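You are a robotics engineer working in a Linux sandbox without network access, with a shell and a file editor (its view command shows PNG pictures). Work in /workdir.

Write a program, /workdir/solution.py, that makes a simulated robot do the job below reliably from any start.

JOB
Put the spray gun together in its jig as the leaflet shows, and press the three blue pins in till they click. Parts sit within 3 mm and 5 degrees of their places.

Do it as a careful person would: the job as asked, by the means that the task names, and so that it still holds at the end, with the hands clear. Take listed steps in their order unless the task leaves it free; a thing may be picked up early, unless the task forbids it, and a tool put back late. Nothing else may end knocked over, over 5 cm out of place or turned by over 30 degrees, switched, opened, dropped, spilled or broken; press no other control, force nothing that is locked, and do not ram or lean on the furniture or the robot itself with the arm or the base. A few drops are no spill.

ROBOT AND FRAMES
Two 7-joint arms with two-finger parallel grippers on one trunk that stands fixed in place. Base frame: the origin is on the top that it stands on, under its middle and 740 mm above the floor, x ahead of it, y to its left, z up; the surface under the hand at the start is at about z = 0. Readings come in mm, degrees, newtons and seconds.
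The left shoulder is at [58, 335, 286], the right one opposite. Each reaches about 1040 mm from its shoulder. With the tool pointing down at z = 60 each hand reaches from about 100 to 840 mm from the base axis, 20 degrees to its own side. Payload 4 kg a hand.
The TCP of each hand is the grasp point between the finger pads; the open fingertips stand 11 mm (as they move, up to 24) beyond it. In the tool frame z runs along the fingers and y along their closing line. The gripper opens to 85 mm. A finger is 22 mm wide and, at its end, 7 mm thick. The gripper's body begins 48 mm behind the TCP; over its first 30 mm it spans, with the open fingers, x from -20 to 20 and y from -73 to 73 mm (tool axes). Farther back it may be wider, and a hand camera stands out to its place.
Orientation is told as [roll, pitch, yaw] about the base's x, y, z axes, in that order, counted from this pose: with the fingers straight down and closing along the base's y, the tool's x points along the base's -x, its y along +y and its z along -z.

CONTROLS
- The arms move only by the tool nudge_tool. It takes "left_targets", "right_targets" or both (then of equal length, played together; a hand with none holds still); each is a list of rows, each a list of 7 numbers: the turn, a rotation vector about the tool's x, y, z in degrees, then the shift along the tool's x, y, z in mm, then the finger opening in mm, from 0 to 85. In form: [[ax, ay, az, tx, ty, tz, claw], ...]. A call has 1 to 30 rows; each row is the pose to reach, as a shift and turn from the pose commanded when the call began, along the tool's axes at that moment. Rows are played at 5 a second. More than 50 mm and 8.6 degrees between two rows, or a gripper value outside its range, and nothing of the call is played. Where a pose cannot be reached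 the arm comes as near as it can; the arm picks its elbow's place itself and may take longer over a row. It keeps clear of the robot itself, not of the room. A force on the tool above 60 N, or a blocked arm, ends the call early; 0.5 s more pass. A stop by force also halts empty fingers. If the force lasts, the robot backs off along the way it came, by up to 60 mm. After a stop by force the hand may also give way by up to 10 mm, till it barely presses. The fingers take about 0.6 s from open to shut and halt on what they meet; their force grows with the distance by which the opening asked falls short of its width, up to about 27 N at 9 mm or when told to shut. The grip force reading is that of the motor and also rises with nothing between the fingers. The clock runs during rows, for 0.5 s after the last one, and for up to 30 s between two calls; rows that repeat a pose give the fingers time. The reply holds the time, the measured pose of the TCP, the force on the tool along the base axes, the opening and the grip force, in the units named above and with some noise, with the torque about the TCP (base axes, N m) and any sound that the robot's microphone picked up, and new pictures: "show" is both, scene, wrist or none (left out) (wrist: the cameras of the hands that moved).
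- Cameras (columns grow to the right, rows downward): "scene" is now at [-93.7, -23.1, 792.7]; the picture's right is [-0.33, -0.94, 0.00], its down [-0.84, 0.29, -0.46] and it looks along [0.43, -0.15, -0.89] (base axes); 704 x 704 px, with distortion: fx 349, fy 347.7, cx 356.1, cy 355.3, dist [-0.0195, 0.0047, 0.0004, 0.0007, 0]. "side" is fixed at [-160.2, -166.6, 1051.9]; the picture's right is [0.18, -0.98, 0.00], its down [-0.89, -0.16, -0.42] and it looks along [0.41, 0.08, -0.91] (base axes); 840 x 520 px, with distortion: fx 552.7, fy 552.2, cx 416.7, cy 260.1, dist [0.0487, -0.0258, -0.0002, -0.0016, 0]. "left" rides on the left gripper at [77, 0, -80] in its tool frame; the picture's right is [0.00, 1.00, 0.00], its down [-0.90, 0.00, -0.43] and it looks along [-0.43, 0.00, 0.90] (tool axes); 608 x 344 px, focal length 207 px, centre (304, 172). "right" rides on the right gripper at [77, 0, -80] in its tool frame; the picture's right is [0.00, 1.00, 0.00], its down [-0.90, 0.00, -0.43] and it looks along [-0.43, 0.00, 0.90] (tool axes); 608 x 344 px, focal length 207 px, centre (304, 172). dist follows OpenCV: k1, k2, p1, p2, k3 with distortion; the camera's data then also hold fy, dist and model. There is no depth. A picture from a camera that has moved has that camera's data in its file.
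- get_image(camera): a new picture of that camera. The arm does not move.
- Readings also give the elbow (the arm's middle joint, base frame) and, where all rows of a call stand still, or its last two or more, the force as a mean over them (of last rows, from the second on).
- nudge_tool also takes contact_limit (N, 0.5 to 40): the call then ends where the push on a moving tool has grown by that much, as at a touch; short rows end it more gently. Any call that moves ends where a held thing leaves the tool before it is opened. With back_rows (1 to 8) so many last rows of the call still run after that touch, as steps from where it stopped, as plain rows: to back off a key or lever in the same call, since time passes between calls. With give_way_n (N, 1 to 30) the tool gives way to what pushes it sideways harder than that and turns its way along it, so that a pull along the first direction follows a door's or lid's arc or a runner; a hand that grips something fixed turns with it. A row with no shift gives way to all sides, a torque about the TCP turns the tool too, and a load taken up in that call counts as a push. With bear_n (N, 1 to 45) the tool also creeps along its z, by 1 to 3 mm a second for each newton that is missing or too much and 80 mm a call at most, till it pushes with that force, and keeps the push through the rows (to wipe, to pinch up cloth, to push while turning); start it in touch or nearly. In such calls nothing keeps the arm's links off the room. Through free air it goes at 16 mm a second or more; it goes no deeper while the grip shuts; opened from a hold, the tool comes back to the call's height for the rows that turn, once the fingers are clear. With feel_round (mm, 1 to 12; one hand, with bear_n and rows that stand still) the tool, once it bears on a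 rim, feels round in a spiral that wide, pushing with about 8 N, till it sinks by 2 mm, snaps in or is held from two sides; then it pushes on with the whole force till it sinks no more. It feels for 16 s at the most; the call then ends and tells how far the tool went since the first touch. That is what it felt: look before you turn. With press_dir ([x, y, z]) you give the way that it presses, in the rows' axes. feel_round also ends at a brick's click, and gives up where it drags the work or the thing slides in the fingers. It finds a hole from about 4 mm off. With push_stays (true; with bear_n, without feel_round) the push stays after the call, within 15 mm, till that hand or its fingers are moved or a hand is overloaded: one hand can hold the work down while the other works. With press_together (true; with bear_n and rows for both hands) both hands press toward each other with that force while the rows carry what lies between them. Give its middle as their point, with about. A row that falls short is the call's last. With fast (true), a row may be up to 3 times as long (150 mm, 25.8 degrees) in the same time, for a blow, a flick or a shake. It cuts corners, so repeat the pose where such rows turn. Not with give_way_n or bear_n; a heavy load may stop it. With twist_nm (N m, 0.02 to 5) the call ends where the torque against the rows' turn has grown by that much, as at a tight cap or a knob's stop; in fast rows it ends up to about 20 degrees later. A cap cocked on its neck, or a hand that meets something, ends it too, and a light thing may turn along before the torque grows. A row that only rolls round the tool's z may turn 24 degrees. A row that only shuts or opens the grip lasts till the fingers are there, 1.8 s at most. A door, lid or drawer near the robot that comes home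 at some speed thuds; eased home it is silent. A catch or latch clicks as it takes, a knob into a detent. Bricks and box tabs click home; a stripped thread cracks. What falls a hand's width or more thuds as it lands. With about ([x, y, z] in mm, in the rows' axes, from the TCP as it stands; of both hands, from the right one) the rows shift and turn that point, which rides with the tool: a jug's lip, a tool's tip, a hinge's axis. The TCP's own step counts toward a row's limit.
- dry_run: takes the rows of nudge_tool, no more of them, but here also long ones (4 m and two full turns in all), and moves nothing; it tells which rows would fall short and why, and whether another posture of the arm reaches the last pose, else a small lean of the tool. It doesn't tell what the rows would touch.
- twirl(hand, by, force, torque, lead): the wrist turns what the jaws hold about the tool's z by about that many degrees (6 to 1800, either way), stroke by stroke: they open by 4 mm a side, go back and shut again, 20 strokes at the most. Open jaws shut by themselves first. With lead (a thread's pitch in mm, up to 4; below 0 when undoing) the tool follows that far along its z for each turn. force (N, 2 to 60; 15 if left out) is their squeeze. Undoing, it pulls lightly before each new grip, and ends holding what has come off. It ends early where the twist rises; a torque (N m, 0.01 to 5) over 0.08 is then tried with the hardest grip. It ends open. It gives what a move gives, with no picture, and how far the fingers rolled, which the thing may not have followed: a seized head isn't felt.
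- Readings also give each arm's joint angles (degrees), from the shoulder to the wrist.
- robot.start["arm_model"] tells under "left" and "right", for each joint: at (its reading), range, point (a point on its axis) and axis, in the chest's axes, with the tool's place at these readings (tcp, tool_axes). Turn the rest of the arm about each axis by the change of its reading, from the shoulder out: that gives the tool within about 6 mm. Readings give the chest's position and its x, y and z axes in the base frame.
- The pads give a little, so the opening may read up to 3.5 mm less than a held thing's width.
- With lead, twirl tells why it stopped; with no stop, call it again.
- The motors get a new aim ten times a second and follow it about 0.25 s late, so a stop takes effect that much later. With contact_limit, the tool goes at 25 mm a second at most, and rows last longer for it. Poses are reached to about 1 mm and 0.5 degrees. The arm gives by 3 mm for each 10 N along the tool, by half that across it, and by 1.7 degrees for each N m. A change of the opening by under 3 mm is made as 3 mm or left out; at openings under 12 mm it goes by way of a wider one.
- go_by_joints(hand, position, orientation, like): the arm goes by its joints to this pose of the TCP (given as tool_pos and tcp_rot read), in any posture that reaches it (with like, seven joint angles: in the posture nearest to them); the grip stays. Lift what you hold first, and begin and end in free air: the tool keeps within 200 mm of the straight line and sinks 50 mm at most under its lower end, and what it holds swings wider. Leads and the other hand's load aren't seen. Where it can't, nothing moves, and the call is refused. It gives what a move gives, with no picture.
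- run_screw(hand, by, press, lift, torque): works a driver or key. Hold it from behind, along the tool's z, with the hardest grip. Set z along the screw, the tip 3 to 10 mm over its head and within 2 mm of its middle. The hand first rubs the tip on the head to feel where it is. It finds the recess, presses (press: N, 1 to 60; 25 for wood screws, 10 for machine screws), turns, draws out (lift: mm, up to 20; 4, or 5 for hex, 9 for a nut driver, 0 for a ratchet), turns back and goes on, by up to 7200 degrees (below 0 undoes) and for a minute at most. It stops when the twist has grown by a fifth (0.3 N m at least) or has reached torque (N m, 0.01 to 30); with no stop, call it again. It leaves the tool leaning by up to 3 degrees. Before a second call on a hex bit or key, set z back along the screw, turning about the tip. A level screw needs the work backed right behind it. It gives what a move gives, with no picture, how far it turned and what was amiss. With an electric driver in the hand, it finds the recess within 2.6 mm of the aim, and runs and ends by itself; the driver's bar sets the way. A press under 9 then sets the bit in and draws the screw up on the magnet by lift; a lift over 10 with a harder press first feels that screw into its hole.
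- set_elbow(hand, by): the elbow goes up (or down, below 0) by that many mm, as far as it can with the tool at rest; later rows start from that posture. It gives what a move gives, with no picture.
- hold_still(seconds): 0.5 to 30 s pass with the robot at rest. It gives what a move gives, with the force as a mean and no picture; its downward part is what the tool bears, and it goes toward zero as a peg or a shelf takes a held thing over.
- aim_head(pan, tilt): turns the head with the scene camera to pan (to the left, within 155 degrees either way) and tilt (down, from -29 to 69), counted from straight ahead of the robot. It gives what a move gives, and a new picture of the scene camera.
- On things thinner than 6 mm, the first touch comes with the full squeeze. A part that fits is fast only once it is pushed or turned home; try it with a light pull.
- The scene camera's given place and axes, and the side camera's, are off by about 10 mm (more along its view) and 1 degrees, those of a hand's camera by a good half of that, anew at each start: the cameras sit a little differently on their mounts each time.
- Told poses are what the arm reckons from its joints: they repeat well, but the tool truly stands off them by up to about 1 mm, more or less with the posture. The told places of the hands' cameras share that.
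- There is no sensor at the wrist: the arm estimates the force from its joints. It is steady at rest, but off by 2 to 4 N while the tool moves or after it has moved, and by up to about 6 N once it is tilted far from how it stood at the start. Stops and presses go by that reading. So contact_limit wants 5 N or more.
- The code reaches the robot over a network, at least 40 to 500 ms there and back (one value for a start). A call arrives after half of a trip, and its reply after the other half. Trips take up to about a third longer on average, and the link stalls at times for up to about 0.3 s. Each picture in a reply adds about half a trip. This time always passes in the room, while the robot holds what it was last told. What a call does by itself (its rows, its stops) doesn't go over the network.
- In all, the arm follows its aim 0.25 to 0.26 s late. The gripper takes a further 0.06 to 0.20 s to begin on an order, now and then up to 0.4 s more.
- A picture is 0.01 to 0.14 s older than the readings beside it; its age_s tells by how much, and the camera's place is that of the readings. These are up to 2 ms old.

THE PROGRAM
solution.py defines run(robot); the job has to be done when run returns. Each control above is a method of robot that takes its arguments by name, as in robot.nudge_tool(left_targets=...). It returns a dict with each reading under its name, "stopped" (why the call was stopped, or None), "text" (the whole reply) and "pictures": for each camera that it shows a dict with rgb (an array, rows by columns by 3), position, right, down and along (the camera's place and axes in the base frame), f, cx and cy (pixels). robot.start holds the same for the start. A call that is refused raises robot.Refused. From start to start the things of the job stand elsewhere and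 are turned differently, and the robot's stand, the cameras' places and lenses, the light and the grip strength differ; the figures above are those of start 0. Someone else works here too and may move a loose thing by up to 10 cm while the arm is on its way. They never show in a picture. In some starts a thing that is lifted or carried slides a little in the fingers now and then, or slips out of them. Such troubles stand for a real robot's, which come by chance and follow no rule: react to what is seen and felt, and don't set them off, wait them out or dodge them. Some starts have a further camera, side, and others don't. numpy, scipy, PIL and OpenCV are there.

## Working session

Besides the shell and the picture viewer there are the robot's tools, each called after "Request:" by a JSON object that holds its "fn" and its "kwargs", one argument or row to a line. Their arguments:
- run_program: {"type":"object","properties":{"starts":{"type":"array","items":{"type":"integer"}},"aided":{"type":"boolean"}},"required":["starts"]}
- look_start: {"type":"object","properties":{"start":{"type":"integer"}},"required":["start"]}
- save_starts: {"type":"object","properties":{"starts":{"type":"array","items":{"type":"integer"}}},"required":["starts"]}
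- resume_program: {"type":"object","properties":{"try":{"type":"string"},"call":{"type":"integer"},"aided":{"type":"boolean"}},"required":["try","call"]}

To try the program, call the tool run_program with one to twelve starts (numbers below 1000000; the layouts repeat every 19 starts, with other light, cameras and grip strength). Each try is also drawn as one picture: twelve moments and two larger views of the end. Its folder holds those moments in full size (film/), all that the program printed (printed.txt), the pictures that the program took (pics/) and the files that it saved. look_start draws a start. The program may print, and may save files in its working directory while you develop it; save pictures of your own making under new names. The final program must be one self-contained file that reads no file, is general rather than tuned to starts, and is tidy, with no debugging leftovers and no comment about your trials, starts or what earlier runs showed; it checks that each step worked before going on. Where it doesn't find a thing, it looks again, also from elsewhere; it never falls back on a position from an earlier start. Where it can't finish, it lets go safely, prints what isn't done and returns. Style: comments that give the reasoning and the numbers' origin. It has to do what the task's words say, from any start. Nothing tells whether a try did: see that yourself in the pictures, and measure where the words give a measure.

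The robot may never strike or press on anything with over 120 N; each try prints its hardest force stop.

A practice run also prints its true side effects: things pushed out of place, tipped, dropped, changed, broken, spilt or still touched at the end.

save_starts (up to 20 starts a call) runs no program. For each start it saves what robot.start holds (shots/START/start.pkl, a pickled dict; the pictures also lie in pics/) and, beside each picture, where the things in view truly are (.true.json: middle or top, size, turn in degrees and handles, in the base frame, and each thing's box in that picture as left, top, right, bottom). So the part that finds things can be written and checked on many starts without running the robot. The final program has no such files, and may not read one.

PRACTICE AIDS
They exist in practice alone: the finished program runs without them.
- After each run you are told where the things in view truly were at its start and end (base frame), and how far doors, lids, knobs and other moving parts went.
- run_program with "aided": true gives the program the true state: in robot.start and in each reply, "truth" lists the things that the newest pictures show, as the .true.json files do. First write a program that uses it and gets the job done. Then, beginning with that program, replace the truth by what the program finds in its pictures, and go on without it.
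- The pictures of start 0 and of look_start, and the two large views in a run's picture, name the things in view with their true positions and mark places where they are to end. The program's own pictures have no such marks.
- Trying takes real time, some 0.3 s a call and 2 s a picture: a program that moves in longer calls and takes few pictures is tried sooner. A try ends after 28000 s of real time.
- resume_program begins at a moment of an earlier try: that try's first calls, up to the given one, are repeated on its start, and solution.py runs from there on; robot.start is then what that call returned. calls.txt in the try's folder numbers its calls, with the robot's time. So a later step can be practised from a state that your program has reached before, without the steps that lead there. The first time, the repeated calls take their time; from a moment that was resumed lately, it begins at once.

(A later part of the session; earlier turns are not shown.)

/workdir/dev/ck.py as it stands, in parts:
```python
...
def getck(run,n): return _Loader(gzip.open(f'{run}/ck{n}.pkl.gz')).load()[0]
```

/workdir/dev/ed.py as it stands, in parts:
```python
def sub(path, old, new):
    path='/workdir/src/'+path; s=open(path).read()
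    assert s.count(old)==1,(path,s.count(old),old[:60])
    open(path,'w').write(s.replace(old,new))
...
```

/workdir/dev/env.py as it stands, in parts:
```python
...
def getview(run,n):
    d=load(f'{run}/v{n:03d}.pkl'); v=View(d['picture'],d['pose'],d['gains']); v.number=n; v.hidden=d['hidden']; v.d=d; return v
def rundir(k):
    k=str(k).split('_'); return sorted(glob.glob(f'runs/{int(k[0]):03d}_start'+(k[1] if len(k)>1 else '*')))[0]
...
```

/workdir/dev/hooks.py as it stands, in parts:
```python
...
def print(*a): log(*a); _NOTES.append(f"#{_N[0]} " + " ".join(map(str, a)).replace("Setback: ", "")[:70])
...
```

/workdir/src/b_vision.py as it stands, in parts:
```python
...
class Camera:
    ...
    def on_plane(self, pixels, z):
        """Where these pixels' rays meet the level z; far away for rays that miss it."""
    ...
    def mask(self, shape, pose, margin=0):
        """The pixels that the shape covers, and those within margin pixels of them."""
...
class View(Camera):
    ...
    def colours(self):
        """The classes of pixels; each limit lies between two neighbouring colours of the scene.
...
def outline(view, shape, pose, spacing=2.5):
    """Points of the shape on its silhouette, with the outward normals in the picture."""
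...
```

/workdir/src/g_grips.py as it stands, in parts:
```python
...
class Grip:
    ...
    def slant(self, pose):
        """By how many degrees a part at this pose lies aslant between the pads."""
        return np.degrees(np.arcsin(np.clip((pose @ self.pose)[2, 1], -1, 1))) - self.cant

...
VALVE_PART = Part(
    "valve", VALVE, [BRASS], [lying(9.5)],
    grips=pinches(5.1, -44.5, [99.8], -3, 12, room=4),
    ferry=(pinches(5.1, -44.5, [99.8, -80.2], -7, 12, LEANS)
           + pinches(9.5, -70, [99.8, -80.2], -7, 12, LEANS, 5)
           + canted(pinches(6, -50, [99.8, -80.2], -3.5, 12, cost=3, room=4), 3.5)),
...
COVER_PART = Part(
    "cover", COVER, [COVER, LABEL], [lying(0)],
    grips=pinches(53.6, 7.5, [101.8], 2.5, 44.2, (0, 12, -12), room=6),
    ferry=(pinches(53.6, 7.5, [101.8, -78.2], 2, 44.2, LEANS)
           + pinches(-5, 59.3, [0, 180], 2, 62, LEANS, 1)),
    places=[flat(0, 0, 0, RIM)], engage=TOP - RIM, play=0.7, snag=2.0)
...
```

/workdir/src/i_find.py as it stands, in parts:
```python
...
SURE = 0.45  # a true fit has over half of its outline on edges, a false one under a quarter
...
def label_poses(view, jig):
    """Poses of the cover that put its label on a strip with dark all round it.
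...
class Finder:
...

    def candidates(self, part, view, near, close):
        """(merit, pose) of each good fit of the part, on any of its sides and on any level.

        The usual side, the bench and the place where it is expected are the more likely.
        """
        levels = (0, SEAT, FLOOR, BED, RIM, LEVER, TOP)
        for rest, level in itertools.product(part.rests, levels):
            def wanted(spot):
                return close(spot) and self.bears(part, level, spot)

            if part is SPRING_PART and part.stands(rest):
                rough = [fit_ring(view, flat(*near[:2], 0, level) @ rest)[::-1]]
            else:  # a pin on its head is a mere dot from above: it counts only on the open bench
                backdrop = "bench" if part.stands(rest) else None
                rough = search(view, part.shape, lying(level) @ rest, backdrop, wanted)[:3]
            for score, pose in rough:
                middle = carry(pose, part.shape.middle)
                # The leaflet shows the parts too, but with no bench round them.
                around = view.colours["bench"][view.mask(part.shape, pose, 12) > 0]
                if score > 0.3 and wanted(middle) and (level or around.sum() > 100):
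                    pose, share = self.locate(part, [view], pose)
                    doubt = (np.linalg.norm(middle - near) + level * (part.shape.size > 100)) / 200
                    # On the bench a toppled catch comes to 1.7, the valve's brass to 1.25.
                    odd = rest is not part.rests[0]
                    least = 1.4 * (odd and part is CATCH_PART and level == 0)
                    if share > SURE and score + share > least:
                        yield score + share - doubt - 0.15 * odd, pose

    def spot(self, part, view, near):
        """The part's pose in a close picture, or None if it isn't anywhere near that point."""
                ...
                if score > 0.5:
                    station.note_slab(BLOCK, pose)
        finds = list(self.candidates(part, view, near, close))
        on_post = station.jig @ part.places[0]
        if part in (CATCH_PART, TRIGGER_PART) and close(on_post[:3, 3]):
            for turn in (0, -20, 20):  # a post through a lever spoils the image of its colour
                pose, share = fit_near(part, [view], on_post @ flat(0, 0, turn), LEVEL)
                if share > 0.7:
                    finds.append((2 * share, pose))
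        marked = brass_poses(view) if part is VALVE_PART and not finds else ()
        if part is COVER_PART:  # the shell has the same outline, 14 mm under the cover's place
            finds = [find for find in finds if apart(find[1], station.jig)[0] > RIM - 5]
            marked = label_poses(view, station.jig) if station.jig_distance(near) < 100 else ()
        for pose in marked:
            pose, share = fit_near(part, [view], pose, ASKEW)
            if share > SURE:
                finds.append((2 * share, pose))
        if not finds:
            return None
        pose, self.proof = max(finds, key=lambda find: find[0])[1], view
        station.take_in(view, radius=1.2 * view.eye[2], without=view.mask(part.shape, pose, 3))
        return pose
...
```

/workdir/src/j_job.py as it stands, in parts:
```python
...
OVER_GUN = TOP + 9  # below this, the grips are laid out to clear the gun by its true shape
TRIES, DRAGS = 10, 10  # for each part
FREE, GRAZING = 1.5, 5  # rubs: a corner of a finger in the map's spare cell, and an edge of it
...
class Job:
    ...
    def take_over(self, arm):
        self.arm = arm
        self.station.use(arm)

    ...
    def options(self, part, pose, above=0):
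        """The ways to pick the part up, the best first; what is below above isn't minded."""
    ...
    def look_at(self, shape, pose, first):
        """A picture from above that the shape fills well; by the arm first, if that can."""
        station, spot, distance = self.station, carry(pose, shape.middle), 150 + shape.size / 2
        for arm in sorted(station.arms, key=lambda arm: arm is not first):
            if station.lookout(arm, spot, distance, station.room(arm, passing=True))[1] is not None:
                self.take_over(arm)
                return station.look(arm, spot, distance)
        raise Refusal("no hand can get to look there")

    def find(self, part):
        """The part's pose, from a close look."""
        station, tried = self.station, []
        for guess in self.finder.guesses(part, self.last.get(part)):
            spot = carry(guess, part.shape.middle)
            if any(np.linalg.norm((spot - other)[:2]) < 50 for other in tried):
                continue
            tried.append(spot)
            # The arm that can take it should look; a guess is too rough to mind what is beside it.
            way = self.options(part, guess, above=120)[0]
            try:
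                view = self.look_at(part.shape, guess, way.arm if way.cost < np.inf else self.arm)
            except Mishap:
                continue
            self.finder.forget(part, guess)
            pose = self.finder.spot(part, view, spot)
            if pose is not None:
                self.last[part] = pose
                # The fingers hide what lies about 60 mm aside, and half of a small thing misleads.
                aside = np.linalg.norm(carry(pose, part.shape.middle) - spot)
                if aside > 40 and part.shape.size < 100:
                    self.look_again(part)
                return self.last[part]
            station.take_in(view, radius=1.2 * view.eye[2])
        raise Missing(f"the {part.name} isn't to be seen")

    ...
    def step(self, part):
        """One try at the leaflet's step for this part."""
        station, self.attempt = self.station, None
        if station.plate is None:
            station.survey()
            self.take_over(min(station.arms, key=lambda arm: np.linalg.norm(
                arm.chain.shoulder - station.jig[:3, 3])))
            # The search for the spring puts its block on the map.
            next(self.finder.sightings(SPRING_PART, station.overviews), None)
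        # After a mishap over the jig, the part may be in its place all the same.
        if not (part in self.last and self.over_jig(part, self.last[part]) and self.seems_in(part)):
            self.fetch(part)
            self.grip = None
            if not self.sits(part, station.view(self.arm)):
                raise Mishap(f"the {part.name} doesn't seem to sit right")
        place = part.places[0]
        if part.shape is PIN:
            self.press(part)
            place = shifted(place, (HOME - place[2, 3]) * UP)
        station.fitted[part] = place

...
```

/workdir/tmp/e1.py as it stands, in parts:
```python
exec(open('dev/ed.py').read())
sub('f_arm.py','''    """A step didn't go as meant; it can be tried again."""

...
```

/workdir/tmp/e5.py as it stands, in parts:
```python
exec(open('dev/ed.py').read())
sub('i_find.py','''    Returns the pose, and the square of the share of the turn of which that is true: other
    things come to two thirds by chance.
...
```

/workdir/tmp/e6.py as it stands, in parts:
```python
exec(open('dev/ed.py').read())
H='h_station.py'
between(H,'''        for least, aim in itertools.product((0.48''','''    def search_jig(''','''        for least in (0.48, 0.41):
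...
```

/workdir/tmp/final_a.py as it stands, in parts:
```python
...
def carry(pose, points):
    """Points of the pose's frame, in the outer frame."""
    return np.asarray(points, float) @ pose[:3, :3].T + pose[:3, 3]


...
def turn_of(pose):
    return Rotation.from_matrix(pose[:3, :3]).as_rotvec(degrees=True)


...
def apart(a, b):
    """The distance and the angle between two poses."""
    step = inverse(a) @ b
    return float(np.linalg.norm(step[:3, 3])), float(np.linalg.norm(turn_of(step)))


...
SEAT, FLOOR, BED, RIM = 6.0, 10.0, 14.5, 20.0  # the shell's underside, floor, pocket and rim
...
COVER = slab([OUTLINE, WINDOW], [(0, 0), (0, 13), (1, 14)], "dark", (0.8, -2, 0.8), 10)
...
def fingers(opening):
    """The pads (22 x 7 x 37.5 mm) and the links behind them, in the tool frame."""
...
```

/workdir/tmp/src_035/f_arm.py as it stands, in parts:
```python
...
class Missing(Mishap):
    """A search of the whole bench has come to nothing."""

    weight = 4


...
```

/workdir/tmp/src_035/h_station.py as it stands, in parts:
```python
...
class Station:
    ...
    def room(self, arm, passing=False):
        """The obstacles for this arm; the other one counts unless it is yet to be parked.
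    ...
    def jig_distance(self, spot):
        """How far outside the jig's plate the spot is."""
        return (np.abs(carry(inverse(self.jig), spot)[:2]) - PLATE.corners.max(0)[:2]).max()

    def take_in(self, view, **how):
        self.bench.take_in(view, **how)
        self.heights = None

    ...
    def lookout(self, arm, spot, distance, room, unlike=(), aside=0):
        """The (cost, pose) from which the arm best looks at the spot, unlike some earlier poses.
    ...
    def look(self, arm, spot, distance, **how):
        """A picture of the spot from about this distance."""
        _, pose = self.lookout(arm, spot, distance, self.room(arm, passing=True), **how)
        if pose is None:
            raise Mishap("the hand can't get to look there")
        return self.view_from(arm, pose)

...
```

```bash
cd /workdir && sed -n 276,322p src/j_job.py; grep -h "held thing left" runs/03[3-9]*/log.txt runs/04*/log.txt | grep " nu " | cut -c1-120 | head -50
```

```text
                  contact_limit=TOUCH)
        arm.nudge((shifted(arm.aim, (end - start)[:3, 3]), 0, 2), press_dir=arm.downward,
                  bear_n=6)  # just over the noise
        arm.nudge((shifted(arm.aim, 6 * UP), 0, 2), (hover(arm.aim), 0, 12))
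        self.last[part] = moved
        return True

    def lift(self, part):
        """Raise the load to its height for carrying, slowly at first."""
        arm = self.arm
        rise = CARRY - carry(arm.pose, arm.skin())[:, 2].min()
        arm.nudge((shifted(arm.aim, 6 * UP), 0, 3), (shifted(arm.aim, max(rise, 7) * UP), 0, 12))
        self.check_hold(part)

    def holds(self):
        return self.arm.load is not None and self.arm.gap > 2  # a pin's shaft is 4.8 mm thick

    def check_hold(self, part):
        if not self.holds():
            raise Mishap(f"the {part.name} slipped out of the fingers")

    def see_load(self, part, view):
        """Measure how the part sits in the fingers.

        It can slide and turn only along the pads, and the valve can roll on its pipe.
        """
        arm = self.arm
        tool, held, pinch = arm.pose, arm.load[1], (tip_beyond(arm.gap) - 4) * UP
        sigma = (0.4, 0.1, 0.5, 2, 1.2, 0.3) if part is VALVE_PART else (1, 0.1, 0.7, 0.3, 3, 0.5)
        pose, share = fit_part(part, [view], lambda x: tool @ about(pinch, x[:3], x[3:]) @ held,
                               sigma)
        if share > SURE:
            arm.load = part.shape, inverse(tool) @ pose

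    def hand_over(self, part, taker):
        """Stand the toppled trigger up: it is rolled half way, and the other hand takes it on."""
        station, giver = self.station, self.arm
        rooms = {arm: station.room(arm, passing=True) for arm in station.arms}
        rooms[taker].balls = rooms[taker].balls[:len(KEEP_OFF)]  # the giver will be elsewhere
        # The grips have to be 65 mm apart, with the cameras outward.
        own = self.grip.pose[1, 3]
        ahead = 1 if own < -60 else -1
        grips = [grip for grip in part.ferry
                 if (grip.pose[1, 3] - own) * ahead > 65 and grip.pose[1, 0] * ahead > 0.9]
        back, held, ajar = frame(-60 * UP), giver.load[1], hand_points(30)

        def cost_of(arm, tool, room, points):
  #100 325s r nu (314.4,-434.4,72.3|-72,0,-0) gap 24.5 F[1, 1, 4] stopped in row 7 (right hand): the held thing left the
  #49 162s l nu (309.4,-228.8,71.9|10,-0,10) gap 0.0 F[0, -1, 1] off[-4.6  1.2 25.4] stopped in row 3 (left hand): the h
  #121 361s r nu (163.8,31.1,70.6|124,-0,-0) gap 4.5 F[-2, 0, -1] stopped in row 7 (right hand): the held thing left the
  #115 373s r nu (680.2,-115.8,78.7|100,-0,-0) gap 0.0 F[1, -1, -2] stopped in row 7 (right hand): the held thing left t
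  #107 314s r nu (355.9,-395.4,72.1|-38,0,0) gap 4.0 F[0, 0, -2] stopped in row 8 (right hand): the held thing left the 
  #91 239s r nu (440.2,101.3,71.0|191,-0,0) gap 0.0 F[0, -1, 0] stopped in row 6 (right hand): the held thing left the t
  #112 336s r nu (343.8,-180.3,69.4|187,-0,1) gap 0.0 F[1, -1, 0] off[ 2.3 -1.6 20.9] stopped in row 4 (right hand): the
  #123 367s r nu (344.0,-178.0,75.5|186,0,0) gap 0.0 F[1, 1, 0] off[ 0.6 -0.2 27.7] stopped in row 4 (right hand): the h
  #137 418s l nu (344.7,-177.0,75.9|186,-0,0) gap 0.0 F[1, 0, -2] off[-0.3 -0.1 29.1] stopped in row 4 (left hand): the 
  #151 469s r nu (344.0,-176.4,71.6|187,0,1) gap 0.0 F[-1, -1, 0] off[ 0.9 -0.5 24. ] stopped in row 5 (right hand): the
  #175 534s l nu (344.1,-175.3,76.3|186,-0,0) gap 0.0 F[1, -2, -3] off[ 1.3 -1.2 28.8] stopped in row 4 (left hand): the
  #189 582s r nu (343.2,-173.3,77.3|186,0,1) gap 0.0 F[0, -2, -1] stopped in row 5 (right hand): the held thing left the
  #213 662s l nu (344.7,-173.9,76.3|186,0,0) gap 0.0 F[0, 0, -3] off[ 0.1  1.4 28.4] stopped in row 5 (left hand): the h
  #57 173s r nu (374.8,70.4,75.0|96,-0,0) gap 0.0 F[-1, 1, -2] off[ 0.5 -0.1 28.5] stopped in row 6 (right hand): the he
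  #32 98s r nu (195.3,-3.0,84.0|-7,0,10) gap 0.0 F[1, 0, 0] stopped in row 8 (right hand): the held thing left the tool;
  #238 670s r nu (199.5,213.4,70.3|-74,-0,60) gap 0.0 F[4, 2, 2] stopped in row 8 (right hand): the held thing left the 
  #249 699s r nu (202.5,196.6,74.0|-75,-0,49) gap 0.0 F[3, 2, 4] stopped in row 8 (right hand): the held thing left the 
  #262 728s r nu (224.7,121.2,65.9|-72,0,60) gap 0.0 F[5, 1, 3] stopped in row 6 (right hand): the held thing left the t
  #22 78s r nu (468.3,-17.1,76.8|90,0,0) gap 0.0 F[1, 0, -1] stopped in row 8 (right hand): the held thing left the tool
  #85 240s l nu (366.0,-20.1,57.4|190,0,-0) gap 0.0 F[0, 0, -3] off[-0.8 -0.3 25.7] stopped in row 5 (left hand): the he
  #111 313s r nu (345.8,-178.4,81.2|194,0,-2) gap 0.0 F[1, 0, 0] stopped in row 6 (right hand): the held thing left the 
  #198 538s r nu (326.1,-543.6,72.3|-69,-0,-0) gap 31.6 F[1, 0, -1] stopped in row 7 (right hand): the held thing left t
  #49 162s l nu (303.6,219.2,68.0|-8,-0,15) gap 0.0 F[-1, 0, -2] stopped in row 7 (left hand): the held thing left the t
  #108 330s l nu (408.4,-49.1,80.1|183,0,1) gap 0.0 F[0, -1, -1] stopped in row 8 (left hand): the held thing left the t
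  #154 452s r nu (396.7,-224.3,79.6|195,0,1) gap 0.0 F[0, -2, -1] stopped in row 6 (right hand): the held thing left the
  #181 539s r nu (397.3,-224.0,81.8|195,0,1) gap 0.0 F[-2, -2, 0] stopped in row 5 (right hand): the held thing left the
  #250 752s r nu (314.7,-433.7,71.6|-71,0,0) gap 0.0 F[-1, -2, 1] stopped in row 7 (right hand): the held thing left the
  #94 268s r nu (397.7,-225.3,64.1|195,-0,1) gap 0.0 F[-1, -1, -1] off[-1.8  0.4 15.3] stopped in row 3 (right hand): th
  #128 381s l nu (401.7,-225.2,58.9|197,1,1) gap 0.0 F[2, -2, 1] stopped in row 2 (left hand): the held thing left the t
  #151 439s r nu (401.6,-223.8,63.6|198,0,1) gap 0.0 F[1, 0, 0] off[ 0.6 -5.3 16.5] stopped in row 3 (right hand): the h
  #92 238s r nu (398.2,-175.1,74.4|193,-0,1) gap 0.0 F[0, 0, 2] off[-0.4 -0.  28.8] stopped in row 4 (right hand): the h
  #117 308s l nu (397.0,-173.8,77.5|194,-0,0) gap 0.0 F[0, -1, 0] stopped in row 5 (left hand): the held thing left the 
  #128 329s l nu (397.5,-171.3,73.7|194,0,0) gap 0.0 F[0, -2, -1] off[ 1.1  1.4 27.9] stopped in row 5 (left hand): the 
  #142 377s r nu (397.0,-173.0,70.9|194,0,1) gap 0.0 F[0, 0, 2] off[ 0.7  0.7 25.1] stopped in row 5 (right hand): the h
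  #164 447s r nu (218.8,34.1,73.5|190,0,-0) gap 0.0 F[0, 0, 1] stopped in row 7 (right hand): the held thing left the to
```

```bash
cd /workdir && awk '/ACROSS/{f=1} f' runs/041_start116/log.txt | grep -v "    fit v" | grep -v " go (" | cut -c1-150 | head -130
```

```text
ACROSS 18 78 4
Setback: put across.
===== valve at call 83
    sits valve False
    options (443.0,-166.8,36.1|[  0.    0.  -86.3]) 120 rD0:0.3 lD0:7.7 rF1:13.3 rF6:13.3 rub 1.4
    options (442.9,-167.5,29.9|[ -1.7  -3.  -86.6]) 0 rD0:2.8 lD0:10.2 rF22:18.7 rF23:18.7 rub 1.2
  #90 235s r nu (398.6,-175.0,53.0|194,-0,1) gap 20.4 F[0, 0, 4]  
  #91 237s r nu (398.5,-173.9,53.0|193,-0,1) gap 11.2 F[0, 2, 6]  
  #92 238s r nu (398.2,-175.1,74.4|193,-0,1) gap 0.0 F[0, 0, 2] off[-0.4 -0.  28.8] stopped in row 4 (right hand): the held thing left the tool; the c
      TRUTH gun valve [355, -112, 23, -86, 6]
Setback: the valve slipped out of the fingers.
  #93 240s r nu (398.2,-175.3,73.9|193,-0,1) gap 5.9 F[0, -1, 1] off[-0.3 -0.2 28.3]  
  #94 243s r nu (398.0,-175.1,119.5|193,-0,1) gap 84.8 F[0, -1, 2]  
===== valve at call 94
    sits valve False
    options (415.5,-28.8,9.5|[0. 0. 0.]) 120 rD0:4.1 lD0:8.6 rF1:16.1 rF6:16.1 rub 36.4
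    options (441.6,-167.1,30.7|[ -3.3  -5.8 -85.9]) 0 lD0:13.8 rD0:14.4 rF23:22.7 rF16:22.7 rub 1.0
  #114 304s l nu (397.3,-174.3,53.3|194,0,1) gap 20.7 F[0, -1, 4]  
  #115 305s l nu (397.5,-174.3,53.2|194,-0,0) gap 20.4 F[1, -2, 5]  
  #116 306s l nu (397.5,-174.1,53.1|194,-0,1) gap 11.2 F[0, -1, 6]  
  #117 308s l nu (397.0,-173.8,77.5|194,-0,0) gap 0.0 F[0, -1, 0] stopped in row 5 (left hand): the held thing left the tool; the commanded pose is no
      TRUTH trigger [354, -150, 20, -88, 0]
      TRUTH gun valve [355, -110, 23, -86, 6]
Setback: the valve slipped out of the fingers.
  #118 309s l nu (397.0,-173.8,77.4|194,-0,0) gap 5.9 F[0, -1, 0]  
  #119 312s l nu (396.7,-173.9,122.9|194,-0,0) gap 85.1 F[1, 0, 0]  
===== valve at call 119
    sits valve False
    options (414.2,-27.6,9.5|[0. 0. 0.]) 120 lD0:7.3 rD0:8.6 lF1:19.0 lF6:19.0 rub 34.3
    options (441.6,-164.8,30.0|[ -2.   -6.5 -85.8]) 0 lD0:23.1 rD0:23.7 lF16:27.6 lF18:28.0 rub 2.2
  #126 326s l nu (397.8,-171.9,53.3|194,0,0) gap 20.4 F[0, 0, 4]  
  #127 328s l nu (398.2,-172.7,53.5|194,0,0) gap 11.2 F[-1, 0, 4]  
  #128 329s l nu (397.5,-171.3,73.7|194,0,0) gap 0.0 F[0, -2, -1] off[ 1.1  1.4 27.9] stopped in row 5 (left hand): the held thing left the tool; the 
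Setback: the valve slipped out of the fingers.
  #129 330s l nu (397.2,-171.3,73.3|194,0,0) gap 5.9 F[1, -2, 0] off[ 1.3  1.6 27.6]  
  #130 333s l nu (397.7,-171.4,119.0|194,0,0) gap 85.1 F[0, -1, -2]  
===== valve at call 130
    sits valve False
    options (414.1,-25.6,9.5|[0. 0. 0.]) 120 rD0:9.8 lD0:10.8 lF1:20.2 lF6:20.2 rub 37.1
    options (441.7,-164.5,30.9|[ -3.2  -5.8 -85.6]) 0 rD0:23.8 rF16:28.7 rF23:29.2 rF22:30.5 rub 1.6
  #140 374s r nu (397.9,-172.8,53.2|194,-0,1) gap 20.4 F[1, 0, 4]  
  #141 375s r nu (398.0,-172.5,53.3|194,-0,1) gap 11.2 F[0, 0, 6]  
      TRUTH safety catch [295, -172, 20, -69, 0]
      TRUTH trigger [354, -152, 20, -86, 0]
  #142 377s r nu (397.0,-173.0,70.9|194,0,1) gap 0.0 F[0, 0, 2] off[ 0.7  0.7 25.1] stopped in row 5 (right hand): the held thing left the tool; the c
Setback: the valve slipped out of the fingers.
  #143 378s r nu (396.9,-173.1,71.2|194,-0,1) gap 5.9 F[0, -1, 1] off[ 0.8  0.7 25.5]  
  #144 381s r nu (396.2,-173.3,116.1|194,-0,1) gap 85.1 F[2, -1, 2]  
===== valve at call 144
    sits valve False
    options (413.4,-27.3,9.5|[0. 0. 0.]) 120 rD0:10.1 lD0:15.0 rF1:23.1 rF6:23.1 rub 33.6
    options (441.8,-164.6,30.5|[ -3.2  -5.6 -85.1]) 0 rF16:33.0 rF23:34.5 rF24:35.4 rD0:35.4 rub 0.5
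  #151 399s r nu (373.3,-180.1,47.0|14,0,0) gap 26.3 F[1, 0, 2]  
  #152 401s r nu (373.3,-179.9,47.1|14,0,0) gap 11.5 F[1, 0, 3]  
  #153 402s r nu (372.8,-180.5,74.2|14,0,1) gap 11.5 F[1, 0, -2] off[-0.2 -0.2  8.4]  
      TRUTH gun valve [354, -112, 49, -85, 6]
      TRUTH trigger [354, -147, 20, -91, 0]
      TRUTH gun valve [180, 99, 51, -90, 5]
  #155 422s r nu (193.5,30.1,27.3|10,0,0) gap 11.5 F[1, -1, 1] off[-0.   0.9  0.6]  
      TRUTH gun valve [180, 101, 10, -90, 0]
    lower valve short 0.4
  #156 423s r nu (193.5,30.2,26.0|10,0,0) gap 17.6 F[0, 0, 1] off[-0.   0.8 -0.8]  
  #157 426s r nu (193.4,30.1,71.5|10,-0,0) gap 85.1 F[0, 0, 1]  
    options (263.3,39.5,9.5|[ -0.  -0. -90.]) 120 rD0:9.9 lD0:14.4 rF1:23.0 rF6:23.0 rub 0.0
    options (263.2,39.9,9.5|[ -0.   -0.  -89.9]) 0 rD0:9.9 lD0:14.4 rF1:23.0 rF6:23.0 rub 0.0
  #162 443s r nu (218.5,34.3,30.4|190,0,-0) gap 19.6 F[0, 0, 1]  
  #163 445s r nu (218.1,34.1,30.5|190,0,-0) gap 11.5 F[0, 0, 2]  
  #164 447s r nu (218.8,34.1,73.5|190,0,-0) gap 0.0 F[0, 0, 1] stopped in row 7 (right hand): the held thing left the tool; the commanded pose is now 
      TRUTH gun valve [179, 99, 10, -90, 0]
Setback: the valve slipped out of the fingers.
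  #165 448s r nu (218.8,34.1,73.7|190,-0,-0) gap 5.9 F[0, 0, 1]  
  #166 451s r nu (218.9,34.3,118.9|190,0,-0) gap 85.1 F[0, 0, 1]  
===== valve at call 166
    options (241.0,183.2,9.5|[0. 0. 0.]) 120 rD0:10.3 lD0:17.9 rF1:23.3 rF6:23.3 rub 0.0
    options (262.6,38.0,9.5|[  0.    0.  -90.3]) 0 lD0:17.2 rD0:18.5 rF6:25.6 rF8:27.2 rub 0.0
  #174 482s l nu (217.4,35.3,30.7|189,-0,0) gap 19.9 F[0, -2, 1]  
  #175 483s l nu (217.7,34.4,31.0|189,0,0) gap 11.5 F[1, -2, 1]  
  #176 486s l nu (217.7,34.8,78.0|189,0,0) gap 11.5 F[0, -1, -4] off[ 0.7 -0.1 -0.2]  
      TRUTH gun valve [180, 101, 57, -91, 0]
      TRUTH gun valve [327, -102, 57, -91, 0]
  #178 491s l nu (365.5,-169.7,60.9|189,0,0) gap 11.5 F[1, -2, -1] off[ 0.4 -0.5 -0.8] TOUCH 
      TRUTH gun valve [328, -103, 40, -91, 0]
    lower valve short 3.8
  #179 493s l nu (365.5,-169.8,61.0|189,0,-0) gap 17.9 F[0, -1, 0] off[ 0.5 -0.7 10.4]  
      TRUTH gun valve [328, -103, 29, -92, 8]
  #180 496s l nu (365.6,-169.4,106.0|189,0,0) gap 85.1 F[0, -2, -2]  
ACROSS 14 45 0
Setback: put across.
===== valve at call 180
    sits valve False
    options (409.6,-162.7,36.0|[ -0.   -0.  -90.5]) 120 lD0:15.7 rD0:16.2 lF8:25.7 lF6:25.7 rub 1.3
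    options (408.9,-165.6,40.0|[ -4.5  -7.3 -92.1]) 0 lD0:15.2 rD0:15.7 lF2:26.6 lF8:26.6 rub 0.2
  #187 510s l nu (363.7,-168.7,59.8|188,-0,1) gap 19.9 F[0, -1, 1]  
  #188 511s l nu (363.6,-168.7,59.6|187,0,1) gap 11.5 F[0, 0, 1]  
  #189 513s l nu (364.5,-168.3,79.6|187,0,1) gap 11.5 F[1, -1, -5] off[0.9 0.9 9.7]  
      TRUTH gun valve [330, -102, 49, -92, 8]
      TRUTH gun valve [347, -69, 47, -86, 8]
  #191 517s l nu (390.4,-130.9,55.6|194,0,0) gap 11.5 F[0, 0, -2] off[ 0.9  0.8 10.1]  
      TRUTH gun valve [348, -69, 25, -86, 8]
    lower valve short -0.2
  #192 518s l nu (390.5,-131.0,55.8|194,0,0) gap 17.9 F[0, -1, 0] off[ 5.2 -0.3 11.3]  
      TRUTH safety catch [295, -172, 20, -75, 1]
      TRUTH gun valve [352, -67, 24, -86, 9]
  #193 521s l nu (390.2,-130.9,100.7|194,0,0) gap 85.1 F[1, -1, -2]  
ACROSS -26 70 5
Setback: put across.
===== valve at call 193
    sits valve False
    options (434.4,-122.0,35.4|[  0.    0.  -85.5]) 120 lD0:12.4 rD0:13.2 lF1:23.9 lF6:23.9 rub 1.8
    options (446.2,-127.0,11.0|[  2.5   4.2 -81.8]) 0 lF20:63.8 lF14:63.8 lF12:66.2 lF18:66.2 rub 15.4
Setback: the valve isn't where it was.
===== valve at call 199
    sits valve False
    options (446.2,-127.0,11.0|[  2.5   4.2 -81.8]) 120 lD0:12.9 rD0:13.5 lF1:24.3 lF6:24.4 rub 61.0
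    options (449.0,-124.8,8.1|[  3.2   0.6 -81.7]) 0 rD0:inf lD0:inf rF1:inf rF2:inf rub 90.5
Setback: no hand can take the valve as it lies.
===== valve at call 203
    sits valve False
    options (449.0,-124.8,8.1|[  3.2   0.6 -81.7]) 120 lD0:12.4 rD0:13.1 lF1:24.0 lF6:24.0 rub 93.6
    options (449.1,-125.4,7.9|[  3.2   1.5 -81.5]) 0 rD0:inf lD0:inf rF1:inf rF2:inf rub 93.6
Setback: no hand can take the valve as it lies.
===== valve at call 207
    sits valve False
    options (449.1,-125.4,7.9|[  3.2   1.5 -81.5]) 120 lD0:12.6 rD0:13.2 lF1:24.1 lF6:24.1 rub 90.0
    options (448.5,-125.1,8.4|[  3.    0.7 -81.8]) 0 rD0:inf lD0:inf rF1:inf rF2:inf rub 88.0
Setback: no hand can take the valve as it lies.
===== valve at call 211
    sits valve False
    options (448.5,-125.1,8.4|[  3.    0.7 -81.8]) 120 lD0:12.5 rD0:13.1 lF1:24.1 lF6:24.1 rub 88.0
    options (449.3,-125.5,7.9|[  3.    1.6 -81.5]) 0 rD0:inf lD0:inf rF1:inf rF2:inf rub 91.6
```

```bash
cd /workdir && for s in 109 114 115; do echo == $s; awk '/ACROSS/{f=1} /===== cover/{f=0} f' runs/041_start$s/log.txt | grep -E "options .* 0 [lr]|Setback|ACROSS|TRUTH gun valve|sits valve True" | cut -c1-120 | awk '/TRUTH/{t=$0; next} {if(t!="")print t; t=""; print}'; done
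```

```text
== 109
ACROSS -26 70 5
Setback: put across.
    options (388.8,-170.5,30.2|[ -7.1  -6.3 -86. ]) 0 rD0:4.1 lD0:8.2 rF23:21.0 rF22:21.0 rub 1.2
      TRUTH gun valve [302, -118, 23, -86, 9]
Setback: the valve slipped out of the fingers.
    options (388.6,-172.3,30.8|[ -6.7  -6.4 -85.8]) 0 lD0:11.7 rD0:13.3 rF23:22.4 rF22:23.8 rub 1.6
      TRUTH gun valve [320, -110, 19, -99, 9]
ACROSS -18 80 -8
Setback: put across.
    options (394.1,-181.1,30.4|[ -5.7  -7.4 -98. ]) 0 lF22:24.5 lF23:24.9 lD0:27.4 rF23:27.4 rub 2.4
      TRUTH gun valve [216, -32, 10, -129, 4]
Setback: stopped (left hand): the held thing left the tool.
    options (243.0,-131.3,16.2|[  -1.4   -4.5 -128.6]) 0 lD0:2.6 rD0:8.9 lF1:16.2 lF6:16.2 rub 0.2
      TRUTH gun valve [289, -114, 19, -93, 10]
ACROSS -19 55 -4
Setback: put across.
    options (369.8,-176.3,32.5|[ -3.4  -8.8 -91.9]) 0 lD0:20.1 lF22:21.6 lF23:21.7 rF23:24.5 rub 8.0
      TRUTH gun valve [301, -168, 24, -91, 3]
Setback: stopped (left hand): the held thing left the tool.
    options (382.3,-230.1,29.1|[  0.1  -3.5 -90.8]) 0 rD0:9.1 lD0:22.0 rF3:22.4 rF7:22.5 rub 0.3
      TRUTH gun valve [298, -177, 20, -90, 0]
    sits valve True
== 114
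ACROSS 18 78 4
Setback: put across.
    options (442.1,-214.5,29.9|[ -3.3  -5.8 -85. ]) 0 rD0:4.5 lD0:11.2 rF11:19.4 rF16:19.4 rub 2.1
Setback: the valve slipped out of the fingers.
    options (441.9,-214.1,30.0|[ -3.1  -5.9 -84.4]) 0 lD0:14.6 rD0:16.1 rF16:23.7 rF24:24.5 rub 1.7
Setback: the fingers don't get down to the valve.
    options (443.1,-215.3,27.6|[ -4.   -3.5 -84.4]) 0 rD0:22.0 rF16:26.4 rF24:27.2 rF23:27.6 rub 3.0
Setback: the valve slipped out of the fingers.
    options (443.2,-213.7,29.6|[ -3.2  -5.7 -83.8]) 0 rF16:30.8 lD0:32.1 rF24:32.5 rF23:32.7 rub 0.6
      TRUTH gun valve [179, 60, 10, -90, 1]
    options (262.1,-0.6,9.5|[  0.   -0.  -90.2]) 0 rD0:8.7 lD0:11.4 rF1:21.4 rF6:21.4 rub 0.0
      TRUTH gun valve [327, -149, 25, -92, 13]
ACROSS 14 45 0
Setback: put across.
    options (409.0,-210.5,43.6|[ -3.8 -12.7 -90.4]) 0 rD0:9.6 lD0:13.1 rF6:24.7 rF24:24.8 rub 0.0
      TRUTH gun valve [347, -167, 21, -92, 6]
Setback: stopped (right hand): the held thing left the tool.
    options (427.8,-230.1,32.0|[ -2.1  -7.6 -91.8]) 0 lD0:22.2 lF11:32.2 lF16:32.2 lF23:32.7 rub 0.1
      TRUTH gun valve [348, -176, 19, -90, 0]
    sits valve True
== 115
ACROSS -22 74 -2.6
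Setback: put across.
    options (439.8,-177.2,29.9|[ -3.8  -1.7 -92.4]) 0 rD0:8.6 lD0:16.9 rF22:19.7 rF23:19.7 rub 4.2
      TRUTH gun valve [355, -163, 23, -85, 6]
ACROSS 18 78 4
Setback: put across.
    options (443.2,-215.6,29.5|[ -3.6  -6.  -85. ]) 0 rD0:4.9 lD0:13.7 rF22:18.9 rF23:18.9 rub 2.3
      TRUTH gun valve [352, -164, 25, -83, 3]
Setback: the valve slipped out of the fingers.
    options (442.4,-212.9,29.7|[ -0.7  -3.2 -82.3]) 0 rD0:17.1 lD0:18.0 rF16:23.7 rF23:24.0 rub 2.4
Setback: the fingers don't get down to the valve.
    options (443.8,-212.6,29.0|[ -0.5  -3.2 -82.4]) 0 lD0:16.1 lF11:28.0 lF16:28.0 lF12:28.4 rub 1.8
      TRUTH gun valve [355, -164, 22, -83, 5]
Setback: the fingers didn't close on the valve.
    options (446.5,-212.9,29.5|[ -2.1  -4.2 -82.5]) 0 lD0:28.4 lF18:33.0 lF16:33.1 lF23:33.7 rub 2.3
Setback: the fingers don't get down to the valve.
    options (446.8,-213.2,28.8|[ -5.1  -0.9 -82.6]) 0 rD0:34.5 lF23:34.9 lD0:35.3 lF20:35.5 rub 1.0
      TRUTH gun valve [353, -159, 23, -80, 4]
Setback: the valve slipped out of the fingers.
    options (444.7,-204.0,29.0|[ -0.2  -4.  -79.9]) 0 rF16:37.6 lF18:41.4 rF24:41.5 lF20:41.6 rub 0.9
Setback: the fingers don't get down to the valve.
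    options (445.8,-204.4,29.9|[  1.   -4.  -79.8]) 0 lF18:43.0 lF20:43.1 lF14:43.5 lF16:43.9 rub 0.6
      TRUTH gun valve [219, 60, 10, -90, 0]
    options (303.4,0.3,9.5|[  0.   -0.  -89.7]) 0 lD0:14.0 rD0:17.1 lF1:27.0 lF6:27.0 rub 0.0
      TRUTH gun valve [325, -151, 27, -90, 12]
ACROSS 14 45 0
Setback: put across.
    options (409.4,-210.3,45.0|[ -4.8 -11.5 -89.5]) 0 lD0:16.5 rD0:19.0 lF6:30.6 lF2:30.9 rub 0.0
      TRUTH gun valve [349, -176, 19, -90, 0]
    sits valve True
```

```bash
cd /workdir && awk '/lF22:24.5/{f=1} f' runs/041_start109/log.txt | grep -v "    fit v" | head -24 | cut -c1-170
```

```text
    options (394.1,-181.1,30.4|[ -5.7  -7.4 -98. ]) 0 lF22:24.5 lF23:24.9 lD0:27.4 rF23:27.4 rub 2.4
  #134 377s l go (342.8,-161.2,90.5|181,30,0) q[24,46,-42,106,44,15,-92]  
  #136 381s l nu (343.0,-169.8,48.6|182,30,0) gap 19.6 F[0, -1, -1]  
  #137 383s l nu (342.8,-169.9,48.6|181,30,0) gap 11.2 F[0, -1, -2]  
  #138 384s l nu (342.7,-169.5,75.3|182,30,0) gap 10.8 F[2, -2, -4] off[ 0.4 -8.3 20.4]  
      TRUTH gun valve [320, -112, 36, -99, 17]
  #139 390s l go (227.8,-65.3,131.0|148,30,1) q[12,37,-50,119,0,24,-20] UNLIKE[17,25,-47,122,-19,37,5] stopped (left hand): the held thing left the tool; the commanded po
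      TRUTH gun valve [216, -32, 10, -129, 4]
  #140 392s l nu (228.1,-65.5,180.6|148,30,1) gap 0.0 F[0, -1, -1]  
   TRAVEL FAILED 138 (146.9,-35.6,75.0|130,30,-0) stopped (left hand): the held thing left the tool
Setback: stopped (left hand): the held thing left the tool.
  #141 393s l nu (228.1,-65.5,180.5|148,30,1) gap 6.0 F[0, -1, -1]  
  #142 396s l nu (232.5,-57.9,222.8|148,30,0) gap 85.3 F[1, -2, -1]  
===== valve at call 142
    options (302.9,81.0,9.5|[0. 0. 0.]) 120 lD0:2.0 rD0:4.9 lF1:14.8 lF6:14.8 rub 0.0
  #143 402s l go (208.2,-2.2,155.8|180,-0,25) q[66,22,-26,122,47,50,-125]  
    options (243.0,-131.3,16.2|[  -1.4   -4.5 -128.6]) 0 lD0:2.6 rD0:8.9 lF1:16.2 lF6:16.2 rub 0.2
  #145 407s l go (203.9,-106.9,79.9|151,0,2) q[52,40,-31,103,31,44,-71]  
  #147 412s l nu (204.6,-106.8,35.8|151,-0,2) gap 20.0 F[1, -2, 1]  
  #148 413s l nu (204.5,-106.8,36.0|151,0,2) gap 11.6 F[1, -2, 1]  
  #149 415s l nu (204.6,-106.2,83.4|151,0,2) gap 11.6 F[0, 0, -5] off[0.4 0.7 4.3]  
      TRUTH gun valve [216, -32, 57, -129, 4]
  #150 417s l go (323.6,-181.4,77.6|186,-0,0) q[56,50,-12,75,11,57,-76] off[1.1 0.1 3.7]  
      TRUTH gun valve [291, -113, 53, -94, 3]
```

```bash
cd /workdir && cp -r src tmp/src_041 && diff tmp/src_035/g_grips.py src/g_grips.py; diff tmp/src_035/j_job.py src/j_job.py; cat dev/ed.py; grep -n "jig_distance" src/*.py | wc -l
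```

```text
14a15
>     cant: float = 0.0  # by how many degrees its closing line slopes
20a22,25
>     def slant(self, pose):
>         """By how many degrees a part at this pose lies aslant between the pads."""
>         return np.degrees(np.arcsin(np.clip((pose @ self.pose)[2, 1], -1, 1))) - self.cant
> 
22c27
<         """Where the tool goes for a part at this pose: with both fingertips equally high."""
---
>         """Where the tool goes for a part at this pose: it doesn't follow the part's slant."""
24c29
<         turn = -np.degrees(np.arcsin(tool[2, 1])) * unit(np.cross(tool[:3, 1], UP))
---
>         turn = -self.slant(pose) * unit(np.cross(tool[:3, 1], UP))
28,30c33,35
<         """Whether the hand then comes from above, closes about level and stays off the bench."""
<         across, closing, along, height = (pose @ self.pose)[2]
<         return (abs(closing) < 0.35 and along < -0.3
---
>         """Whether the hand then comes from above, meets it about square and stays off the bench."""
>         across, _, along, height = (pose @ self.pose)[2]
>         return (abs(self.slant(pose)) < 20 and along < -0.3
103a109,118
> def canted(grips, depth):
>     """Upright grips of a pipe, rolled about its axis, which is depth mm above the fingertips.
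> 
>     At 30 degrees, one finger stays above that axis, clear of what may lie right beside the pipe.
>     """
>     return [dataclasses.replace(grip, cant=-roll, pose=grip.pose @ about(
>         (tip_beyond(grip.width) - depth) * UP, 0, (roll, 0, 0)))
>             for grip in grips for roll in (30, -30)]
> 
> 
187c202,203
< # The valve is held by its inlet pipe, near its centre of mass and between two ribs.
---
> # The valve is held by its inlet pipe, near its centre of mass and between two ribs.  By its
> # other pipe it would roll in the fingers.
192c208,209
<            + pinches(9.5, -70, [99.8, -80.2], -7, 12, LEANS, 5)),
---
>            + pinches(9.5, -70, [99.8, -80.2], -7, 12, LEANS, 5)
>            + canted(pinches(6, -50, [99.8, -80.2], -3.5, 12, cost=3, room=4), 3.5)),
144c144
<         raise Mishap("no hand can get to look there")
---
>         raise Refusal("no hand can get to look there")
164c164,168
<                 return pose
---
>                 # The fingers hide what lies about 60 mm aside, and half of a small thing misleads.
>                 aside = np.linalg.norm(carry(pose, part.shape.middle) - spot)
>                 if aside > 40 and part.shape.size < 100:
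>                     self.look_again(part)
>                 return self.last[part]
167a172,179
>     def look_again(self, part):
>         """Better the part's last pose by a picture that has it in the middle."""
>         pose = self.last[part]
>         with contextlib.suppress(Refusal):
>             view = self.look_at(part.shape, pose, self.arm)
>             seen = self.finder.spot(part, view, carry(pose, part.shape.middle))
>             self.last[part] = pose if seen is None else seen
> 
213c225
<         self.grasp(part, arm, grip, pose, LOOSE * abs((pose @ grip.pose)[2, 1]))
---
>         self.grasp(part, arm, grip, pose, LOOSE * abs(np.radians(grip.slant(pose))))
241c253
<         touches += itertools.product(crowns, (30, 55))
---
>         touches += itertools.product(crowns, (30, 55, 65))
def sub(path, old, new):
    path='/workdir/src/'+path; s=open(path).read()
    assert s.count(old)==1,(path,s.count(old),old[:60])
    open(path,'w').write(s.replace(old,new))
def between(path, a, b, new):
    """replace from the start of a up to (not including) b"""
    path='/workdir/src/'+path; s=open(path).read()
    assert s.count(a)==1,(path,s.count(a),a); i=s.index(a); j=len(s) if b is None else s.index(b,i+1)
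    open(path,'w').write(s[:i]+new+s[j:])
9
```

```bash
cd /workdir && cp tmp/src_035/g_grips.py src/g_grips.py && cat > tmp/e.py <<'E'
exec(open('dev/ed.py').read())
sub('g_grips.py', "# The valve is held by its inlet pipe, near its centre of mass and between two ribs.\n",
 "# The valve is held by its inlet pipe, near its centre of mass and between two ribs.  By its\n# other pipe it would roll in the fingers.\n")
sub('j_job.py', "LOOSE * abs(np.radians(grip.slant(pose))))", "LOOSE * abs((pose @ grip.pose)[2, 1]))")
sub('j_job.py', "TRIES, DRAGS = 10, 10  # for each part", "TRIES, DRAGS = 15, 10  # for each part")
sub('f_arm.py', "    weight = 4\n", "    weight = 5\n")
sub('j_job.py', '''            if station.lookout(arm, spot, distance, station.room(arm, passing=True))[1] is not None:
                self.take_over(arm)
                return station.look(arm, spot, distance)
''', '''            if station.lookout(arm, spot, distance, station.room(arm, passing=True))[1] is not None:
                with contextlib.suppress(Refusal):
                    self.take_over(arm)
                    return station.look(arm, spot, distance)
''')
sub('j_job.py', '''            way = self.options(part, guess, above=120)[0]
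            try:
                view = self.look_at(part.shape, guess, way.arm if way.cost < np.inf else self.arm)
''', '''            way = self.options(part, guess, above=120)[0]
            try:
                view = self.look_at(part.shape, guess,
                                    way.arm if way.cost < np.inf else station.nearest(spot))
''')
sub('j_job.py', '''            self.take_over(min(station.arms, key=lambda arm: np.linalg.norm(
                arm.chain.shoulder - station.jig[:3, 3])))
''', '''            self.take_over(station.nearest(station.jig[:3, 3]))
''')
sub('h_station.py', '''    def take_in(self, view, **how):
''', '''    def nearest(self, spot):
        """The arm on the spot's side."""
        return min(self.arms, key=lambda arm: np.linalg.norm(arm.chain.shoulder - spot))

    def take_in(self, view, **how):
''')
sub('j_job.py', '''        return self.arm.load is not None and self.arm.gap > 2  # a pin's shaft is 4.8 mm thick
''', '''        """A pin's shaft is 4.8 mm thick.  Just after a slip, the fingers may still be closing."""
        slipped = "left the tool" in (self.station.reply["stopped"] or "")
        return self.arm.load is not None and self.arm.gap > 2 and not slipped
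''')
sub('i_find.py', '''    def candidates(self, part, view, near, close):
''', '''    def sunk(self, part, pose):
        """Whether the part would reach well into the jig's plate."""
        corners = carry(pose, part.shape.corners)
        return any(self.station.jig_distance(corner) < -10 for corner in corners[corners[:, 2] < 3])

    def is_shell(self, view, pose):
        """Whether it is the shell that a fit of the cover has found: it has the same outline.

        It lies 14 mm under the cover's place, and a tenth of it is the red and yellow of its parts.
        """
        inner = np.maximum(view.colours["red"], view.colours["yellow"])[view.mask(COVER, pose) > 0]
        return apart(pose, self.station.jig)[0] < RIM - 5 or inner.sum() > 0.04 * inner.size

    def candidates(self, part, view, near, close):
''')
sub('i_find.py', '''                    if share > SURE and score + share > least:
''', '''                    if share > SURE and score + share > least and (level or not self.sunk(part, pose)):
''')
sub('i_find.py', '''        if part is COVER_PART:  # the shell has the same outline, 14 mm under the cover's place
            finds = [find for find in finds if apart(find[1], station.jig)[0] > RIM - 5]
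            marked = label_poses(view, station.jig) if station.jig_distance(near) < 100 else ()
''', '''        if part is COVER_PART and station.jig_distance(near) < 100:
            marked = label_poses(view, station.jig)
''')
sub('i_find.py', '''                finds.append((2 * share, pose))
        if not finds:
            return None
''', '''                finds.append((2 * share, pose))
        if part is COVER_PART:
            finds = [find for find in finds if not self.is_shell(view, find[1])]
        if not finds:
            return None
''')
E
python3 tmp/e.py && cat > tmp/q.py <<'E'
exec(open('dev/ck.py').read())
def test(key,ck,ns,part):
    run=rundir(key); job=getck(run,ck)
    for n in ns:
        try: v=getview(run,n)
        except Exception: continue
        job.station.jig=v.d['jig']
        near=v.on_plane([v.size/2],10)[0]
        t=[(x['centre'],x['yaw'],x.get('tilt')) for x in v.d['truth'] if x['name']=='gun '+part.name]
        p=job.finder.spot(part,v,near)
        print(key,n,None if p is None else (carry(p,part.shape.middle).round(1),turn_of(p).round(1)),t)
test('41_116',193,range(194,215),VALVE_PART)
test('41_113',111,range(112,120),VALVE_PART)
test('41_113',130,range(140,149),COVER_PART)
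E
python3 tmp/q.py
```

```text
41_116 195 (array([357.5, -70.8,  10.8]), array([ -1.7,   0.9, -83.1])) [([352.0, -67.0, 24.0], -86.0, 9)]
41_116 197 (array([355.2, -79.1,  16.9]), array([  2.5,   4.2, -81.8])) [([352.0, -67.0, 24.0], -86.0, 9)]
41_116 199 None [([352.0, -67.0, 24.0], -86.0, 9)]
41_116 201 (array([351.6, -67.3,  23.5]), array([ -6.7,  -6.6, -86.2])) [([352.0, -67.0, 24.0], -86.0, 9)]
41_116 203 (array([357.8, -76.8,   7.9]), array([  3.2,   0.6, -81.7])) [([352.0, -67.0, 24.0], -86.0, 9)]
41_116 205 (array([351.5, -66.9,  23.7]), array([ -7.1,  -5.6, -86.4])) [([352.0, -67.0, 24.0], -86.0, 9)]
41_116 207 (array([357.7, -77.9,   9.2]), array([  3.2,   1.5, -81.5])) [([352.0, -67.0, 24.0], -86.0, 9)]
41_116 209 (array([351.8, -67.1,  23.6]), array([ -6.9,  -5.9, -86.3])) [([352.0, -67.0, 24.0], -86.0, 9)]
41_116 211 (array([357.4, -77.1,   8.4]), array([  3. ,   0.7, -81.8])) [([352.0, -67.0, 24.0], -86.0, 9)]
41_116 213 (array([352.1, -67. ,  23.8]), array([ -7.2,  -5. , -86.3])) [([352.0, -67.0, 24.0], -86.0, 9)]
41_113 113 (array([ 257.5, -172.5,   14.7]), array([ -3.9,   2.6, -80.9])) [([250.0, -168.0, 24.0], -85.0, 9)]
41_113 115 (array([ 256.3, -184.2,   18.5]), array([  3. ,   8.9, -77.5])) [([250.0, -168.0, 24.0], -85.0, 9)]
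41_113 117 (array([ 257.4, -172.7,    6.8]), array([ -0. ,  -0.6, -80.6])) [([250.0, -168.0, 24.0], -85.0, 9)]
41_113 119 (array([ 251. , -168.2,   24.2]), array([ -7.1,  -5.6, -84.3])) [([250.0, -168.0, 24.0], -85.0, 9)]
41_113 142 None [([393.0, -581.0, 7.0], -145.0, 0)]
41_113 144 None [([393.0, -581.0, 7.0], -145.0, 0)]
41_113 146 None [([393.0, -581.0, 7.0], -145.0, 0)]
41_113 148 (array([-246.7, -252. ,   31. ]), array([  0.1,   1.5, -10.1])) [([393.0, -581.0, 7.0], -145.0, 0)]
```

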